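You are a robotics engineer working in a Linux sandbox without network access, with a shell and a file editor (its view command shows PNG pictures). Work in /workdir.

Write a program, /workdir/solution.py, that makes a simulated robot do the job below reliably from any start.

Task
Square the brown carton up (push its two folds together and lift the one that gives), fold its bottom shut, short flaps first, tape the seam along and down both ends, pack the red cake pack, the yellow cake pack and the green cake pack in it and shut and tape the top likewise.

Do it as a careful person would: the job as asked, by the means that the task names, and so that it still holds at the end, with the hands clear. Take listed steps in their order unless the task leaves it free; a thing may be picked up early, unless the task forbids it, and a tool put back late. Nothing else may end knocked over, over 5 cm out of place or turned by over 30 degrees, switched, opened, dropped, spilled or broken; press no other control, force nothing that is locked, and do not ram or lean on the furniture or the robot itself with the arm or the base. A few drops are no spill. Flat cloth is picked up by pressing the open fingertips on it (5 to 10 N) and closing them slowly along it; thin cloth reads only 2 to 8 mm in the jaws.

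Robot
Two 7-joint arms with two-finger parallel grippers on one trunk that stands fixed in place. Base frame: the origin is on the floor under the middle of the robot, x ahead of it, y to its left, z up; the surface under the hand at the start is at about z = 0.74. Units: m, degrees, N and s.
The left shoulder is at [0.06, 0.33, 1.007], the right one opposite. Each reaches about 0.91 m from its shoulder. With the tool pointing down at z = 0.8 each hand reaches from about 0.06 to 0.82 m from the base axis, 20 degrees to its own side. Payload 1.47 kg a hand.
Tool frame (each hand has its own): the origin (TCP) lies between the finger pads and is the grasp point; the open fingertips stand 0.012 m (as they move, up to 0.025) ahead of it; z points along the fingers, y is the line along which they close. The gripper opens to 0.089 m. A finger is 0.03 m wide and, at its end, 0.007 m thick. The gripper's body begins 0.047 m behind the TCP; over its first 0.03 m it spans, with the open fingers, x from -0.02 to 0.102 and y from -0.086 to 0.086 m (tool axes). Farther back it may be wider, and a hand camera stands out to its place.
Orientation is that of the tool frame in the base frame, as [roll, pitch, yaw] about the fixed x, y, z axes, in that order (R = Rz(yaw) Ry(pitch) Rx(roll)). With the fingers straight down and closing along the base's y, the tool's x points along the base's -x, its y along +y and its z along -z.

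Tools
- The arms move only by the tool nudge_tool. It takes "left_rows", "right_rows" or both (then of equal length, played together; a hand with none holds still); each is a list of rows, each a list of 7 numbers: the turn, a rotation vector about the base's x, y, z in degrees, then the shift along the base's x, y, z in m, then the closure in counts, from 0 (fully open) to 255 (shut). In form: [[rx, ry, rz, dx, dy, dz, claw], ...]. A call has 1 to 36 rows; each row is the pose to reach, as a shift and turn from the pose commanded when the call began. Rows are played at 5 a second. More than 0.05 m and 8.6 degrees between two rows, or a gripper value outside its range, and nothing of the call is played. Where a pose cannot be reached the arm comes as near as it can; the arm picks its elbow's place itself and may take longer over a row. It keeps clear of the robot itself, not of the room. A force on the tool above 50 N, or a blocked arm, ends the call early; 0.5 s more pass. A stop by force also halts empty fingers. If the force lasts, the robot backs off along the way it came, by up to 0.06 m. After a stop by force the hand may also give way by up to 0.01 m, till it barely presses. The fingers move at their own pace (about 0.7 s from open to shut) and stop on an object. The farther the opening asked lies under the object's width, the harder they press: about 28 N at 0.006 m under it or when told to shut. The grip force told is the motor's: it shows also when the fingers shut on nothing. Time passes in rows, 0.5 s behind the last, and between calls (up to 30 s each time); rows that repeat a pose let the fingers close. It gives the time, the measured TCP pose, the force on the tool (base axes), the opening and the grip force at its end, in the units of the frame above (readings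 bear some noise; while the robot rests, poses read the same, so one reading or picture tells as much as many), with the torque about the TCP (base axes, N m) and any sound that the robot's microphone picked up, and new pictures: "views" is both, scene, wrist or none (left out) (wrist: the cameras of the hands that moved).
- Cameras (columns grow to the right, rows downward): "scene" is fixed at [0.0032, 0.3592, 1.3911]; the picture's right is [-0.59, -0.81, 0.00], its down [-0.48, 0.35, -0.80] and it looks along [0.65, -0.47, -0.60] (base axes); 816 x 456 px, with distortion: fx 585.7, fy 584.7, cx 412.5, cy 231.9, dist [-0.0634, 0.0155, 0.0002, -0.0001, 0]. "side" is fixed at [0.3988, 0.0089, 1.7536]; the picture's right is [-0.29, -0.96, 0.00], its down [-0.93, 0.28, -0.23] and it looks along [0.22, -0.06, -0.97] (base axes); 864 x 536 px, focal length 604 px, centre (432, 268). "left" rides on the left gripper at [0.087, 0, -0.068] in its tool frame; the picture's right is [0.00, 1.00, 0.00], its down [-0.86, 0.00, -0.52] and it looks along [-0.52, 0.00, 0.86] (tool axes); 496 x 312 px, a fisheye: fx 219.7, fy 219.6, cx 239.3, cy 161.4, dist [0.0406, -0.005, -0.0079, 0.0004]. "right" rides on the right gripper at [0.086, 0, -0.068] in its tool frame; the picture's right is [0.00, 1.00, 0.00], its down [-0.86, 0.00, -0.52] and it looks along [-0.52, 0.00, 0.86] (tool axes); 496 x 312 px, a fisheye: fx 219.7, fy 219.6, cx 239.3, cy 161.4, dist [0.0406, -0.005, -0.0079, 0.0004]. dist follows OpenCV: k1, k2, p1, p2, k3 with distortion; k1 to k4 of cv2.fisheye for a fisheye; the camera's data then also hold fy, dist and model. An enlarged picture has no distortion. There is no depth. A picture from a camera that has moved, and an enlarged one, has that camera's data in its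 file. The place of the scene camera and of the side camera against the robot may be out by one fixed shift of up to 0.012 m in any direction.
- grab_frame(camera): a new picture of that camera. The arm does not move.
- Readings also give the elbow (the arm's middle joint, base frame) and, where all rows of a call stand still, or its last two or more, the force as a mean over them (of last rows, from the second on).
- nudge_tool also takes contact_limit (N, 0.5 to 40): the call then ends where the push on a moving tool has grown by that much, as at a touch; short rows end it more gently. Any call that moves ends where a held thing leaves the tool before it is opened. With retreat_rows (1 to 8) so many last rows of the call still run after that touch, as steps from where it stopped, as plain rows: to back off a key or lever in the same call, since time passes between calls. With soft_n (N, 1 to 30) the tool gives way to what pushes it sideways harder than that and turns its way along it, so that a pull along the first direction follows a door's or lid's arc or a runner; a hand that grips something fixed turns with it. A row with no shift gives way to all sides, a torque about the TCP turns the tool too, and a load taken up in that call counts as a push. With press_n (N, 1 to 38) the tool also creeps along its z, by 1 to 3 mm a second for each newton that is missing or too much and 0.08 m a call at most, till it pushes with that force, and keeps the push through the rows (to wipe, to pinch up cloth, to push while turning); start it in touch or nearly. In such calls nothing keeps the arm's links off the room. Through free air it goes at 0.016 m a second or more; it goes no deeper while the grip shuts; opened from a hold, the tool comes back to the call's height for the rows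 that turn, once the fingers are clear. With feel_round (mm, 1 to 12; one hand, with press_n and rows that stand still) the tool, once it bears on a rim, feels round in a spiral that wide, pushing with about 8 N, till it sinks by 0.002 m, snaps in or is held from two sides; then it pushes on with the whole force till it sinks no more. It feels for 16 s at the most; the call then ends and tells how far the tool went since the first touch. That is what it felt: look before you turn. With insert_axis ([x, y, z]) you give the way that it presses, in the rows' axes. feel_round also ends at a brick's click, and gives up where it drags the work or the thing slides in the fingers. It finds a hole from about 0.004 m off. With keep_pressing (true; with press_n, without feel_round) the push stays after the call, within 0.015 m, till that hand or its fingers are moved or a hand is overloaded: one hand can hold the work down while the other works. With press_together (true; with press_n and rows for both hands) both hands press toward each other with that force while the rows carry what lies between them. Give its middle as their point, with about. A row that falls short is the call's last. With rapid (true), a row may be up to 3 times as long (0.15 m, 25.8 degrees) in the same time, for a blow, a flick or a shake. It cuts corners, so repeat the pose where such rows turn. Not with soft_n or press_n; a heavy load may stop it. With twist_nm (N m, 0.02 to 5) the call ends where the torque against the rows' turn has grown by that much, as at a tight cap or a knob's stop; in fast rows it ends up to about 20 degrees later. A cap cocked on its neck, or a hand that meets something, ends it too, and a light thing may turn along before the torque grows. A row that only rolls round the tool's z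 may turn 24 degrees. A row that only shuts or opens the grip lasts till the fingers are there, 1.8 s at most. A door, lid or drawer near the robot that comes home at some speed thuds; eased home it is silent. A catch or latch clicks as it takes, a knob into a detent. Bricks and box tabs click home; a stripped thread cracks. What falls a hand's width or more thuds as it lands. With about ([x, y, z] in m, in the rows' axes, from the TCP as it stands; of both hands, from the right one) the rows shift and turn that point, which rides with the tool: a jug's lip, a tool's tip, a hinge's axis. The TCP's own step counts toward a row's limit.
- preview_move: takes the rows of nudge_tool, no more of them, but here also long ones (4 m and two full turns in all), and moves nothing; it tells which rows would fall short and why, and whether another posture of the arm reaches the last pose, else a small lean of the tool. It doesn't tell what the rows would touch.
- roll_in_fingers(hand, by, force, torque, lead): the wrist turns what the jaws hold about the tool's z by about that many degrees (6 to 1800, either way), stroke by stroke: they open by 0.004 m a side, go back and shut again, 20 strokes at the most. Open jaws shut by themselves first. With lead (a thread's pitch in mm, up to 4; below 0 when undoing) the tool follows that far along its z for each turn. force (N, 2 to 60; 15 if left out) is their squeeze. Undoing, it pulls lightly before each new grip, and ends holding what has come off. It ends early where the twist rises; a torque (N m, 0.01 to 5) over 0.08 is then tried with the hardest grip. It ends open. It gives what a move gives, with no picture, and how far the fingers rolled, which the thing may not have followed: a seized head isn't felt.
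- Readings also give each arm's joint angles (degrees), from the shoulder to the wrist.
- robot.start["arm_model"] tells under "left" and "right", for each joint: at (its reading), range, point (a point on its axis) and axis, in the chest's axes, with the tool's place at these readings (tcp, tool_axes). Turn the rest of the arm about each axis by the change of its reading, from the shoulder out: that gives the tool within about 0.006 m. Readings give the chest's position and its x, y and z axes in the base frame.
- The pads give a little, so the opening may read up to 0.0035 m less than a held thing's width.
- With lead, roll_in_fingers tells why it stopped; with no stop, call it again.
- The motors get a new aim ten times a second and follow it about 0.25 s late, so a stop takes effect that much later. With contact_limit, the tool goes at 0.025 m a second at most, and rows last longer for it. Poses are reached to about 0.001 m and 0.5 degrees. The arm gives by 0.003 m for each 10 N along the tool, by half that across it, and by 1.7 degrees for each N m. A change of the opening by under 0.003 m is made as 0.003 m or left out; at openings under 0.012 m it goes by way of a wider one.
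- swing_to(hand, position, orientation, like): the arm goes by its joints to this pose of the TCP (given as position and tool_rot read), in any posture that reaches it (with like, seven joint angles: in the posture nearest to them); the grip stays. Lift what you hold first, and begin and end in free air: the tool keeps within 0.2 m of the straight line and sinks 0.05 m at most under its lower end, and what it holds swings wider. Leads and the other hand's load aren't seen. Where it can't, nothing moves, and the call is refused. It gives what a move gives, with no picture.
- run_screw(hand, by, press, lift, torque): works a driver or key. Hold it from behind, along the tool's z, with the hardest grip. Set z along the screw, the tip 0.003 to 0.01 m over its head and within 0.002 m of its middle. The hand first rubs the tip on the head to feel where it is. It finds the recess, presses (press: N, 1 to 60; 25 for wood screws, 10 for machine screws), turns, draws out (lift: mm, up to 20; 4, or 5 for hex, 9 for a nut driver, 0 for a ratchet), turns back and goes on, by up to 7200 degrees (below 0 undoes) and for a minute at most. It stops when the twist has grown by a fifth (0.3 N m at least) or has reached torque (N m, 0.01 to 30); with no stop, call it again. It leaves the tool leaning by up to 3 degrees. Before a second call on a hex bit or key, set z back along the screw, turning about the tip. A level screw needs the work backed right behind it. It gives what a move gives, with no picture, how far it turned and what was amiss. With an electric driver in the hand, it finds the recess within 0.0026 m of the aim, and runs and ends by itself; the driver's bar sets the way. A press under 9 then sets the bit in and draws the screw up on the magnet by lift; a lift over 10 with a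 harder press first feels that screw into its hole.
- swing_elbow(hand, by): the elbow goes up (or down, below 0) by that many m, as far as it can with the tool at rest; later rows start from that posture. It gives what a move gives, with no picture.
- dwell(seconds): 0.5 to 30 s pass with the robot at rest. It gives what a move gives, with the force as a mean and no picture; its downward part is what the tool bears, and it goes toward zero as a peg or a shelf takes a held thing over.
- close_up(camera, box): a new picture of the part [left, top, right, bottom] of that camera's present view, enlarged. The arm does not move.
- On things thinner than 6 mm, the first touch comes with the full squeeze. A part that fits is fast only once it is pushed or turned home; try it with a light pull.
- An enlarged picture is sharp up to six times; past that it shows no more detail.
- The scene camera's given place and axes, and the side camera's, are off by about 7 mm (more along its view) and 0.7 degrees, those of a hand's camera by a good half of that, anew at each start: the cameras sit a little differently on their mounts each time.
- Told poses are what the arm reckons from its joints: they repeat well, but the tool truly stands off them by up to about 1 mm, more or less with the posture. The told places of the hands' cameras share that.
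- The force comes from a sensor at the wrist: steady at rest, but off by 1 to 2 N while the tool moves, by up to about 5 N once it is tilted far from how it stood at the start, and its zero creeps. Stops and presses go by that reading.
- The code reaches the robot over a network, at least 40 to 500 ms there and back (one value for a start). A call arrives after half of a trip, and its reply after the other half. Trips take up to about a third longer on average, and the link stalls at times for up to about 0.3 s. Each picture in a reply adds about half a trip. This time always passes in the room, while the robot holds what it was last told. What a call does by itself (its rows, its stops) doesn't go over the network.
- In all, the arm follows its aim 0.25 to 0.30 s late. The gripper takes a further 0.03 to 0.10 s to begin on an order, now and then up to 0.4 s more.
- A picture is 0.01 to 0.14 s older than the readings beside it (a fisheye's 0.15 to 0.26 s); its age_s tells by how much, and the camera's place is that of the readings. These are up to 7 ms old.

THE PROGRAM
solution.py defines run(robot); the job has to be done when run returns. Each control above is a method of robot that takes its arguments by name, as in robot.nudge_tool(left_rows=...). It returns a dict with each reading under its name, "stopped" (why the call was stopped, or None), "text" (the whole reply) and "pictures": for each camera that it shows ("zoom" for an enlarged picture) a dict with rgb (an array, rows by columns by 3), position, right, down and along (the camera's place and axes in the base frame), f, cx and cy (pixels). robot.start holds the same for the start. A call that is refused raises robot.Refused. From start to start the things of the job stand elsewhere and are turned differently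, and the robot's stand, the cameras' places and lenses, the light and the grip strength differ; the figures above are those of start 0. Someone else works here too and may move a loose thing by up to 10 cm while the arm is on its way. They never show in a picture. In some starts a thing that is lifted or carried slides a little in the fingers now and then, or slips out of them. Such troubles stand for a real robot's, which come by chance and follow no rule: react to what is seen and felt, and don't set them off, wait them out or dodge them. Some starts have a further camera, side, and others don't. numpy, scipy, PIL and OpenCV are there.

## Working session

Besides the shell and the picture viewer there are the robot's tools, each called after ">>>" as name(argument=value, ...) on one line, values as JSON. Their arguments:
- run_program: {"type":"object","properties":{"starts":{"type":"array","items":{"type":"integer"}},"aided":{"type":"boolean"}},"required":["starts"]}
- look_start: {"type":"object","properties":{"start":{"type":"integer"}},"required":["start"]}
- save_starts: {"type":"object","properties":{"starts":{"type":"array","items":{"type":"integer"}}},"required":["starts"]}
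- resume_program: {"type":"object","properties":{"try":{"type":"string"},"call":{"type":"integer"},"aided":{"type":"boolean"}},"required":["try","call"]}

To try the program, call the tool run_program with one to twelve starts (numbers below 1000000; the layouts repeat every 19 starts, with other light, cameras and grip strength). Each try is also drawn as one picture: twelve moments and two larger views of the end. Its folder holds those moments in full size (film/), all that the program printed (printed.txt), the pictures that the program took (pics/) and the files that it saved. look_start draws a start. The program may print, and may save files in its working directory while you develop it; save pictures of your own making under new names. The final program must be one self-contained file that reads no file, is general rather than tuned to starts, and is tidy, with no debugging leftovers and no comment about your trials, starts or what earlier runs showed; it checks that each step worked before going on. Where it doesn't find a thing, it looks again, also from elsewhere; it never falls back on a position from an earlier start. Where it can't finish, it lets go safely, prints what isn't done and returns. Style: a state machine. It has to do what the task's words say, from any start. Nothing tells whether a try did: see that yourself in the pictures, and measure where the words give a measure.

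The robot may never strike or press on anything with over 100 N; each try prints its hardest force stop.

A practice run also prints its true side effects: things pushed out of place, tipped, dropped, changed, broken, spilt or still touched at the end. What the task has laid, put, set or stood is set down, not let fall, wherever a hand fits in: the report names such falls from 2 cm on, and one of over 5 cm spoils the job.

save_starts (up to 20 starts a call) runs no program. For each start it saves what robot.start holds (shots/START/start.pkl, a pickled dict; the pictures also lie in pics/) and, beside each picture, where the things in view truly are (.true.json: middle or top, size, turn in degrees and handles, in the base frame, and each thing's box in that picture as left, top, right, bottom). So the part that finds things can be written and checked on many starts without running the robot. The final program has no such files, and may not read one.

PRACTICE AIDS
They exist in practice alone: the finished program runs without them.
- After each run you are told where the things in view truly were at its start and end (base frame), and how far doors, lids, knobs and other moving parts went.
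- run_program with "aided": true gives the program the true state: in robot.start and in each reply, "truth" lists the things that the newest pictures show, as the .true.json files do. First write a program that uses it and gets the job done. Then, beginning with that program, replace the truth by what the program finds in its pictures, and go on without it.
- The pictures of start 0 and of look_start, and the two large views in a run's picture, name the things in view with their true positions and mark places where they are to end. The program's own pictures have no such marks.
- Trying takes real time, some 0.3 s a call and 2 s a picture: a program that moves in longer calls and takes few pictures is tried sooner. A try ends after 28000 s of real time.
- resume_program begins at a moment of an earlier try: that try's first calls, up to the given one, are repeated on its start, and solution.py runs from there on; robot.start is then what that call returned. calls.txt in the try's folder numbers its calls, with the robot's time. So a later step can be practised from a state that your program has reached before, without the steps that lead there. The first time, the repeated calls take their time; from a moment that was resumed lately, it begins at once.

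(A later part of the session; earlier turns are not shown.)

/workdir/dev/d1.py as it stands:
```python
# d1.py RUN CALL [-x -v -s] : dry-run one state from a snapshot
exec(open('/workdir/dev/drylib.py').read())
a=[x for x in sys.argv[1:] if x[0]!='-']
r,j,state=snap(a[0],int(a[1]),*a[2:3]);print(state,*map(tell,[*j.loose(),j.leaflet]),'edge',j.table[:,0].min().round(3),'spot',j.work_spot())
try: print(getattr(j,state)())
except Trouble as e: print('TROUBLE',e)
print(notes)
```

View /workdir/v/c.png

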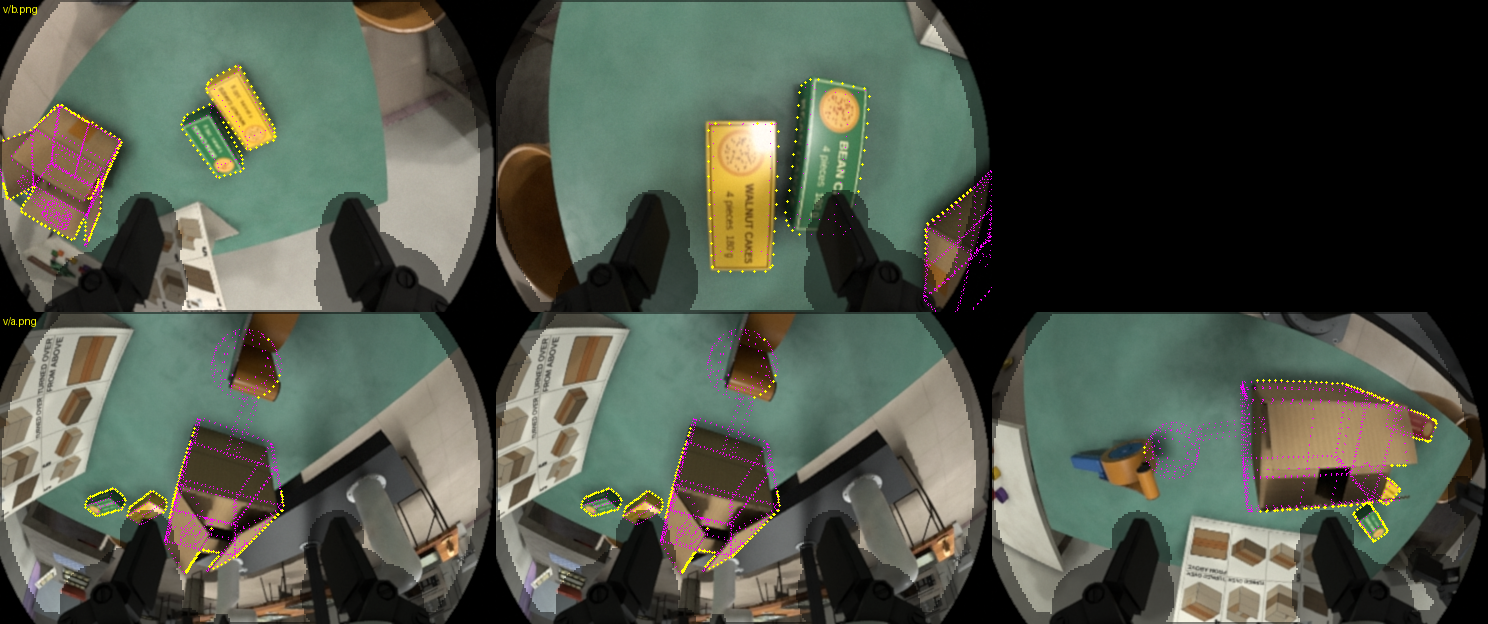

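```bash
cd /workdir && python3 dev/d1.py 050_start17 253 fetch_gun -x -v
```

```text
     l:snap.<lambda> () [1.5 1.5 1.5 1.5] [ 11. -16.  29. 129.  55.  36. 111.]
     r:snap.<lambda> () [1.5  1.14 1.5  1.5 ] [  95.  -48.  -54.  111.  -38.  100. -149.]
fetch_gun Carton[ 0.44 -0.12][-71.6  90.2  87.   87.   52.8  42.8] q0.93/446 red[  0.34   0.15 -81.54] q0.84/250 yellow[   0.52    0.14 -101.92] q0.96/295 green[   0.64    0.22 -118.5 ] q0.71/78 Gun[ 0.6  -0.47][113.35 -23.83 268.8    0.03] q0.72/146 Leaflet[  0.74  -0.08 -88.55] q0.71/657 edge 0.275 spot [  0.46  -0.13 -72.  ]Traceback (most recent call last):
  File "/workdir/dev/d1.py", line 5, in <module>
    try: print(getattr(j,state)())
               ~~~~~~~~~~~~~~~~^^
  File "f_job", line 172, in fetch_gun
ValueError: max() iterable argument is empty
```

```bash
cd /workdir && wc -l dev/f_*.py
```

```text
    91 dev/f_arm.py
   131 dev/f_dbg.py
   560 dev/f_eyes.py
   333 dev/f_hands.py
   142 dev/f_head.py
   997 dev/f_job.py
  2254 total
```

```bash
cd /workdir && cat dev/f_hands.py
```

```text
def shifted(pose, shift):
    return pose._replace(p=pose.p + shift)


def tips_on(point, normal, R, claw):
    """The pose that sets the fingertips, centred over the point, against a plane through it."""
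    reach = 0.015 * abs(normal @ R[:, 0]) + (opening(claw) / 2 + 0.007) * abs(normal @ R[:, 1])
    return Pose(point + normal * reach - R[:, 2] * fingertip(claw), R, claw)


def edge_at(point, R, side, claw):
    """The pose that has the fingertips' edge at the point: the edge on the camera's side (1) or on the other (-1)."""
    return Pose(point - R @ [side * 0.015, 0, fingertip(claw)], R, claw)


def ball_gap(balls, others):
    """From each ball to the nearest of the others."""
    least = np.ones(balls.shape[:-1])
    centres = np.ascontiguousarray(balls[..., :3])
    squares = np.einsum('...i,...i', centres, centres)
    for other in others:
        least = np.minimum(least, np.sqrt(np.abs(squares - centres @ (2 * other[:3]) + other[:3] @ other[:3])) - other[3])
    return least - balls[..., 3]


def clearance(balls, avoid, near, beside):
    """The least gap for each set of an arm's balls. The fingers may come closer to all things, and touch the near ones."""
    gap = distance(balls[..., :3], avoid) - balls[..., 3]
    gap[:, :FINGERS] += 0.02
    rest = balls[:, FINGERS:]
    gap[:, FINGERS:] = np.minimum(gap[:, FINGERS:], distance(rest[..., :3], near) - rest[..., 3] + 0.012)
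    return np.minimum(gap, ball_gap(balls, beside)).min(1)


def comfort(margin):
    return np.interp(margin, [-0.2, 0, 0.3, 1, 1.5], [-4, -1, 0.3, 1, 1.1])


class Hands:
    """Both arms: what they were last told, what they report, and how they get about."""

    def __init__(self, robot):
        self.robot, self.reading, self.heard = robot, robot.start, ''
        self.arms = {h: Arm(robot.start, h) for h in HANDS}
        self.aim = {h: self.pose(h, claw_for(self.width(h))) for h in HANDS}
        self.load = {h: () for h in HANDS}
        self.chance, self.effort, self.table = np.random.default_rng(0), 1, None

    def call(self, name, **arguments):
        reply = getattr(self.robot, name)(**arguments)
        if 'left_position' in reply:
            self.reading = reply
        self.heard += str(reply.get('heard') or '')
        return reply

    def pose(self, hand, claw=None):
        return Pose(np.array(self.reading[hand + '_position']),
                    Rotation.from_euler('xyz', self.reading[hand + '_tool_rot'], degrees=True).as_matrix(),
                    self.aim[hand].claw if claw is None else claw)

    def joints(self, hand):
        return np.array(self.reading[hand + '_joint angles'])

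    def force(self, hand):
        return np.array(self.reading[hand + '_force'])

    def width(self, hand):
        return self.reading[hand + '_width']

    def squeezes(self, hand):
        return self.reading[hand + '_finger_force'] > 3 and self.width(hand) > 0.004

    def balls(self, hand):
        return self.arms[hand].balls(self.joints(hand), self.aim[hand].claw, self.load[hand])[0]

    @contextlib.contextmanager
    def laden(self, hand, load):
        """For a while, reckon with this load in the hand."""
        real, self.load[hand] = self.load[hand], load
        try:
            yield
        finally:
            self.load[hand] = real

    def wait(self, seconds):
        self.call('dwell', seconds=seconds)

    def move(self, speed, touch=None, **ways):
        """Lead the hands through their lists of poses, together. With touch, tell whether a push that hard ended it."""
        rows = {h: [self.aim[h]] for h in ways}
        for k in range(max(map(len, ways.values()))):
            legs = {h: (rows[h][-1], way[min(k, len(way) - 1)]) for h, way in ways.items()}
            turns = {h: Rotation.from_matrix(b.R @ a.R.T) for h, (a, b) in legs.items()}
            count = int(np.ceil(max(max(1, 5 * np.linalg.norm(b.p - a.p) / speed, np.degrees(turns[h].magnitude()) / 7)
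                                    for h, (a, b) in legs.items()) - 1e-6))
            for h, (a, b) in legs.items():
                rows[h] += [Pose(a.p + f * (b.p - a.p), Rotation.from_rotvec(f * turns[h].as_rotvec()).as_matrix() @ a.R,
                                 round(a.claw + f * (b.claw - a.claw))) for f in np.arange(1, count + 1) / count]
        rows = {h: way[1:] for h, way in rows.items()}
        while all(rows.values()):
            played = min(36, *map(len, rows.values()))
            reply = self.call('nudge_tool', **({'contact_limit': touch} if touch else {}), **{
                h + '_rows': [[*Rotation.from_matrix(R @ self.aim[h].R.T).as_rotvec(degrees=True).tolist(),
                               *(p - self.aim[h].p).tolist(), int(claw)] for p, R, claw in way[:played]]
                for h, way in rows.items()})
            stop, short = reply['stopped'], any('short' in key for key in reply)
            if stop:
                played = int((re.findall(r'row (\d+)', stop) or [played])[0])
            self.aim.update({h: way[max(played, 1) - 1] for h, way in rows.items()})
            if stop or short:
                missed = max(np.linalg.norm(self.pose(h).p - self.aim[h].p) for h in rows)
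                self.aim = {h: self.pose(h) if h in rows or 'force' in str(stop) else self.aim[h] for h in HANDS}
                if stop and touch and 'as was asked' in stop:
                    return True
                if (stop and ('left the tool' not in stop or any(len(self.load[h]) for h in rows))) or missed > 0.04:
                    raise Trouble(stop or 'a hand could not reach its place')
                return self.move(speed, touch, **{h: way[played - 1:] for h, way in rows.items()}) if stop else False
            rows = {h: way[played:] for h, way in rows.items()}
        return False

    def shift(self, hand, shift, speed=0.1, touch=None):
        return self.move(speed, touch, **{hand: [shifted(self.aim[hand], shift)]})

    def grip(self, hand, claw):
        self.move(0.1, **{hand: [self.aim[hand]._replace(claw=claw)] * 2})

    def push(self, hand, direction, zero):
        """How hard the hand pushes that way, beyond the force read when it was free."""
        return (zero - self.force(hand)) @ direction

    def press(self, hand, direction, force, zero, give=0.0007):
        """Step forth or back along the direction till the hand pushes that hard, and tell how far it went.

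        give is how far the hand yields to one newton."""
        gone = 0
        for _ in range(10):
            missing = force - self.push(hand, direction, zero)
            if -0.3 * force < missing < 0.1 * force:
                break
            step = np.clip(missing * give, -4 * give, 0.002 + 0.3 * give * force)
            gone += step
            require(abs(gone) <= 0.013 + 1.5 * give * force, f'the {hand} hand did not meet what it was to press on')
            self.shift(hand, step * direction, 0.03)
        return gone

    def plans(self, hand, options, make, avoid, near=None, beside=None, like=None, seeds=24):
        """For each option, make gives a list of poses: these as ways for the arm, those that it can follow best first.

        The arm keeps off the boxes in avoid. For each pose, near holds boxes that only the fingers may touch, and
        beside the other arm's balls. A posture like the given one, or else like the present one, is preferred."""
        arm, options = self.arms[hand], list(options)
        ways = [make(*option) for option in options]
        starts = np.array([self.joints(hand) if like is None else like, *arm.seeds[:seeds * self.effort]])
        owner, q = np.repeat(np.arange(len(ways)), len(starts)), np.tile(starts, (len(ways), 1))
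        postures, margins = np.zeros((len(q), 0, 7)), np.full((len(q), 4), 1.5)
        for k, poses in enumerate(zip(*ways)):
            q, error = arm.solve(np.array([x.p for x in poses])[owner], np.array([x.R for x in poses])[owner], q, 8 if k else 25)
            balls = arm.balls(q, poses[0].claw, self.load[hand])
            margins = np.minimum(margins, np.column_stack([np.full(len(q), 1.5), *arm.ease(q, balls), 1.5 - error / 0.001]))
            able = margins.min(1) > -0.2
            margins[able, 0] = np.minimum(margins[able, 0], clearance(balls[able], avoid, near[k] if near else (),
                                                                      beside[k] if beside else ()) / 0.03)
            keep = margins.min(1) > -0.2
            if not keep.any():
                return []
            postures = np.concatenate([postures, q[:, None]], 1)
            owner, q, postures, margins = owner[keep], q[keep], postures[keep], margins[keep]
        joints = arm.forward(postures[:, 0])[2]
        scores = (comfort(margins).sum(1) + 4 * np.minimum(joints[:, 3, 2], 1.24) - 0.4 * (postures[:, 0, 5] < 0)
                  - (0.003 if like is None else 0.01) * np.abs(postures[:, 0] - starts[0]).max(1))
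        kinds = np.column_stack([owner, np.rint(joints[:, 5] / 0.08)])
        ranked = np.argsort(-scores)
        best = ranked[np.sort(np.unique(kinds[ranked], axis=0, return_index=True)[1])][:150]
        balls = np.stack([arm.balls(postures[best, k], pose.claw, self.load[hand]) for k, pose in enumerate(ways[0])], 1)
        return [Way(ways[owner[i]], postures[i], b, options[owner[i]], margins[i], scores[i]) for i, b in zip(best, balls)]

    def plan(self, hand, *arguments, **named):
        ways = self.plans(hand, *arguments, **named)
        require(ways, f'the {hand} arm has no clear way for the next move')
        return ways[0]

    @staticmethod
    def pair(lefts, rights):
        """Of these ways for the two arms, the two that go best together."""
        def swept(way):
            return np.vstack(way.balls[[0, len(way.balls) // 2, -1]])

        require(lefts and rights, 'an arm has no clear way for the next move')
        balls, scores = np.array([swept(way) for way in rights]), np.array([way.score for way in rights])
        best, chosen = -np.inf, None
        for left in lefts:
            if left.score + scores[0] + comfort(np.inf) > best:
                margins = ball_gap(balls, swept(left)).min(1) / 0.03
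                totals = np.where(margins > -0.2, left.score + scores + comfort(margins), -np.inf)
                if totals.max() > best:
                    best, chosen = totals.max(), {'left': left, 'right': rights[totals.argmax()]}
        require(chosen, 'the arms have no clear way beside each other')
        return chosen

    def swing(self, hand, goal, stride=45):
        """Go to a posture by the joints, in strides so short that the robot takes no way of its own."""
        begin = self.joints(hand)
        for q in np.linspace(begin, goal, int(np.abs(goal - begin).max() / stride) + 2)[1:]:
            (p,), (R,), _, _ = self.arms[hand].forward(q)
            try:
                reply = self.call('swing_to', hand=hand, position=p.tolist(), like=q.tolist(),
                                  orientation=Rotation.from_matrix(R).as_euler('xyz', degrees=True).tolist())
            except self.robot.Refused:
                require(stride > 12, f'the {hand} arm cannot swing there')
                self.swing(hand, q, stride / 2)
                continue
            self.aim[hand] = self.pose(hand) if reply['stopped'] else Pose(p, R, self.aim[hand].claw)
            require(not reply['stopped'], reply['stopped'])

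    def gaps(self, hand, balls, avoid):
        """For each set of an arm's balls, how far it is from the boxes, from the other arm and from the robot's trunk."""
        gap = np.minimum(distance(balls[..., :3], avoid) - balls[..., 3], ball_gap(balls, self.balls(OTHER[hand])))
        return np.minimum(gap, np.minimum(balls[..., 0] + 0.02, 1.6 - balls[..., 2])).min(1)

    def toll(self, hand, a, b, avoid, claw, steps=16, wary=False):
        """For each pair of postures: the length of the swing between them, and a heavy charge for coming near to things.

        If wary, also a charge for having the load high up or near to the table's edge."""
        arm, load = self.arms[hand], self.load[hand]
        a, b = np.broadcast_arrays(a, b)
        q, length = np.linspace(a, b, steps).reshape(-1, 7), np.abs(a - b).max(-1).ravel()
        balls = arm.balls(q, min(claw, self.aim[hand].claw), load)
        gap = self.gaps(hand, balls, avoid).reshape(steps, -1)
        wanted = np.minimum(np.linspace(gap[0], gap[-1], steps) - 0.005, 0.03 if len(load) else 0.05)
        charge = 100 * shortfall(gap, wanted).max(0) + 1000 * shortfall(gap, np.minimum(wanted, 0.005)).max(0)
        charge += 0.3 * shortfall(gap[[0, -1]], 0.03 if len(load) else 0.05).sum(0) * shortfall(30, length)
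        if len(load):
            charge += 2 * shortfall(0.5, arm.forward(q)[1][:, 2, 2]).reshape(steps, -1).max(0)
        if wary:
            centre = balls[:, -LINKS - len(load):-LINKS, :3].mean(1)
            risk = 30 * (centre[:, 2] - TABLE) ** 2 + 20 * shortfall(inside(centre, self.table), 0.16)
            charge += risk.reshape(steps, -1).mean(0) * (length + 10) / 150
        return (charge + length / 300 + 0.15 * (length > 0.5)).reshape(a.shape[:-1])

    def handiest(self, hand, ways, posture, avoid, end=0):
        """Of the best of these ways, the one that has the wariest route for the load between one end and a posture."""
        def cost(way):
            route = self.lowered(hand, np.array([way.postures[end], posture]), avoid)
            return self.toll(hand, route[:-1], route[1:], avoid, 255, wary=True).sum() - way.score

        require(ways, f'the {hand} arm has no clear way for the next move')
        distinct = []
        for way in ways:
            if way.score > ways[0].score - 1 and all(np.abs(way.postures[0] - w.postures[0]).max() > 50 for w in distinct):
                distinct.append(way)
        return min(distinct[:5], key=cost)

    def route(self, hand, first, last, avoid, claw):
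        """Postures that lead through free air: straight by the joints, or lifted, or by a posture between."""
        arm = self.arms[hand]
        inward = unit([-0.3, 0.5 * np.sign(arm.shoulder[1]), 0])
        lifts = np.array([0 * Z, 0.06 * Z, 0.13 * Z, 0.06 * (Z + inward), 0.13 * (Z + inward), 0.22 * (Z + inward)])

        def lifted(q):
            p, R, _, _ = arm.forward(q)
            found, error = arm.solve(p + lifts, R, np.tile(q, (len(lifts), 1)))
            return found[error < 0.001]

        def cost(a, b):
            return self.toll(hand, a, b, avoid, claw)

        outs, ins = lifted(first), lifted(last)
        leave, arrive = cost(first, outs), cost(last, ins)
        totals = leave[:, None] + cost(outs[:, None], ins) + arrive
        i, j = np.unravel_index(totals.argmin(), totals.shape)
        total, vias = totals.min(), [outs[i], ins[j]]
        for spread, good in ((25, 0.9), (40, 2), (60, 4)):
            if total > np.abs(first - last).max() / 300 + good:
                middles = np.clip(self.chance.normal((first + last) / 2, spread, (80, 7)), arm.low + 5, arm.high - 5)
                middles = middles[np.argsort(-np.minimum(*arm.ease(middles, arm.balls(middles, claw))))[:40]]
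                ahead, behind = leave + cost(outs, middles[:, None]), arrive + cost(ins, middles[:, None])
                k = (ahead.min(1) + behind.min(1)).argmin()
                if ahead[k].min() + behind[k].min() < total:
                    total, vias = ahead[k].min() + behind[k].min(), [outs[ahead[k].argmin()], middles[k], ins[behind[k].argmin()]]
        return np.array([first, *vias, last])

    def low_postures(self, hand, first, last, avoid, count=900):
        """Postures about the way between two others that have the load just clear of what is under it."""
        arm, load, chance = self.arms[hand], self.load[hand], self.chance
        p, R, _, _ = arm.forward(np.array([first, last]))
        own, centre, share = np.vstack([hand_balls(255), load]), load[:, :3].mean(0), chance.uniform(0, 1, (count, 1))
        spin = Rotation.from_matrix(R[1] @ R[0].T).as_rotvec()
        spins = np.array([spin, spin - 2 * np.pi * unit(spin + 1e-9) * (spin @ spin > 5)])[np.arange(count) % 2]
        turns = np.clip(chance.normal(share, 0.2), 0, 1) * spins + chance.normal(0, 0.12, (count, 3))
        axes, (begin, end) = Rotation.from_rotvec(turns).as_matrix() @ R[0], p + R @ centre
        places = chance.normal(begin + share * (end - begin), 0.06) - axes @ centre
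        places[:, 2] = TABLE + 0.04 - (axes[:, 2] @ own[:, :3].T - own[:, 3]).min(1)
        for _ in range(12):
            gap = distance(places[:, None] + own[:, :3] @ axes.transpose(0, 2, 1), avoid) - own[:, 3]
            places[:, 2] += 0.02 * (gap.min(1) < 0.036)
        q, error = arm.solve(places, axes, chance.normal(first + share * (last - first), 25), 20)
        balls = arm.balls(q, 255, load)
        return q[(error < 0.01) & (np.minimum(*arm.ease(q, balls)) > 0.1) & (self.gaps(hand, balls, avoid) > 0.033)][:300]

    def lowered(self, hand, route, avoid):
        """The wariest route for a loaded arm through a web of low postures and those of this route."""
        route = np.vstack([*(np.linspace(a, b, 4)[:3] for a, b in zip(route, route[1:])), route[-1]])
        nodes = np.vstack([route, self.low_postures(hand, route[0], route[-1], avoid)])
        for neighbours, steps in ((10, 6), (30, 16)):
            apart, end = np.abs(nodes[:, None] - nodes).max(-1), len(route) - 1
            linked = apart.argsort().argsort() <= neighbours
            linked[[0, end]] |= apart[[0, end]] < 70
            linked[range(end), range(1, end + 1)] = True
            i, j = np.nonzero(np.triu(linked | linked.T, 1))
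            tolls = np.zeros(apart.shape)
            tolls[i, j] = self.toll(hand, nodes[i], nodes[j], avoid, 255, steps, True) + 1e-6
            onward, chain = dijkstra(tolls, False, end, True)[1], [0]
            while chain[-1] != end:
                chain.append(onward[chain[-1]])
            route = nodes = nodes[chain]
        return route

    def travel(self, hand, way, avoid):
        """Go through free air to the beginning of a way."""
        first, last, claw = self.joints(hand), way.postures[0], way.poses[0].claw
        if np.abs(first - last).max() > 1:
            route = self.route(hand, first, last, avoid, claw)
            if len(self.load[hand]):
                route = self.lowered(hand, route, avoid)
            require(self.toll(hand, route[:-1], route[1:], avoid, claw).sum() < 10,
                    f'the {hand} arm has no clear way to the next place')
            for begin, goal in zip(route, route[1:]):
                if np.abs(goal - begin).max() > 0.5:
                    self.swing(hand, goal)
        if claw != self.aim[hand].claw or np.linalg.norm(way.poses[0].p - self.aim[hand].p) > 0.001:
            self.move(0.1, **{hand: way.poses[:1] * 2})
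```

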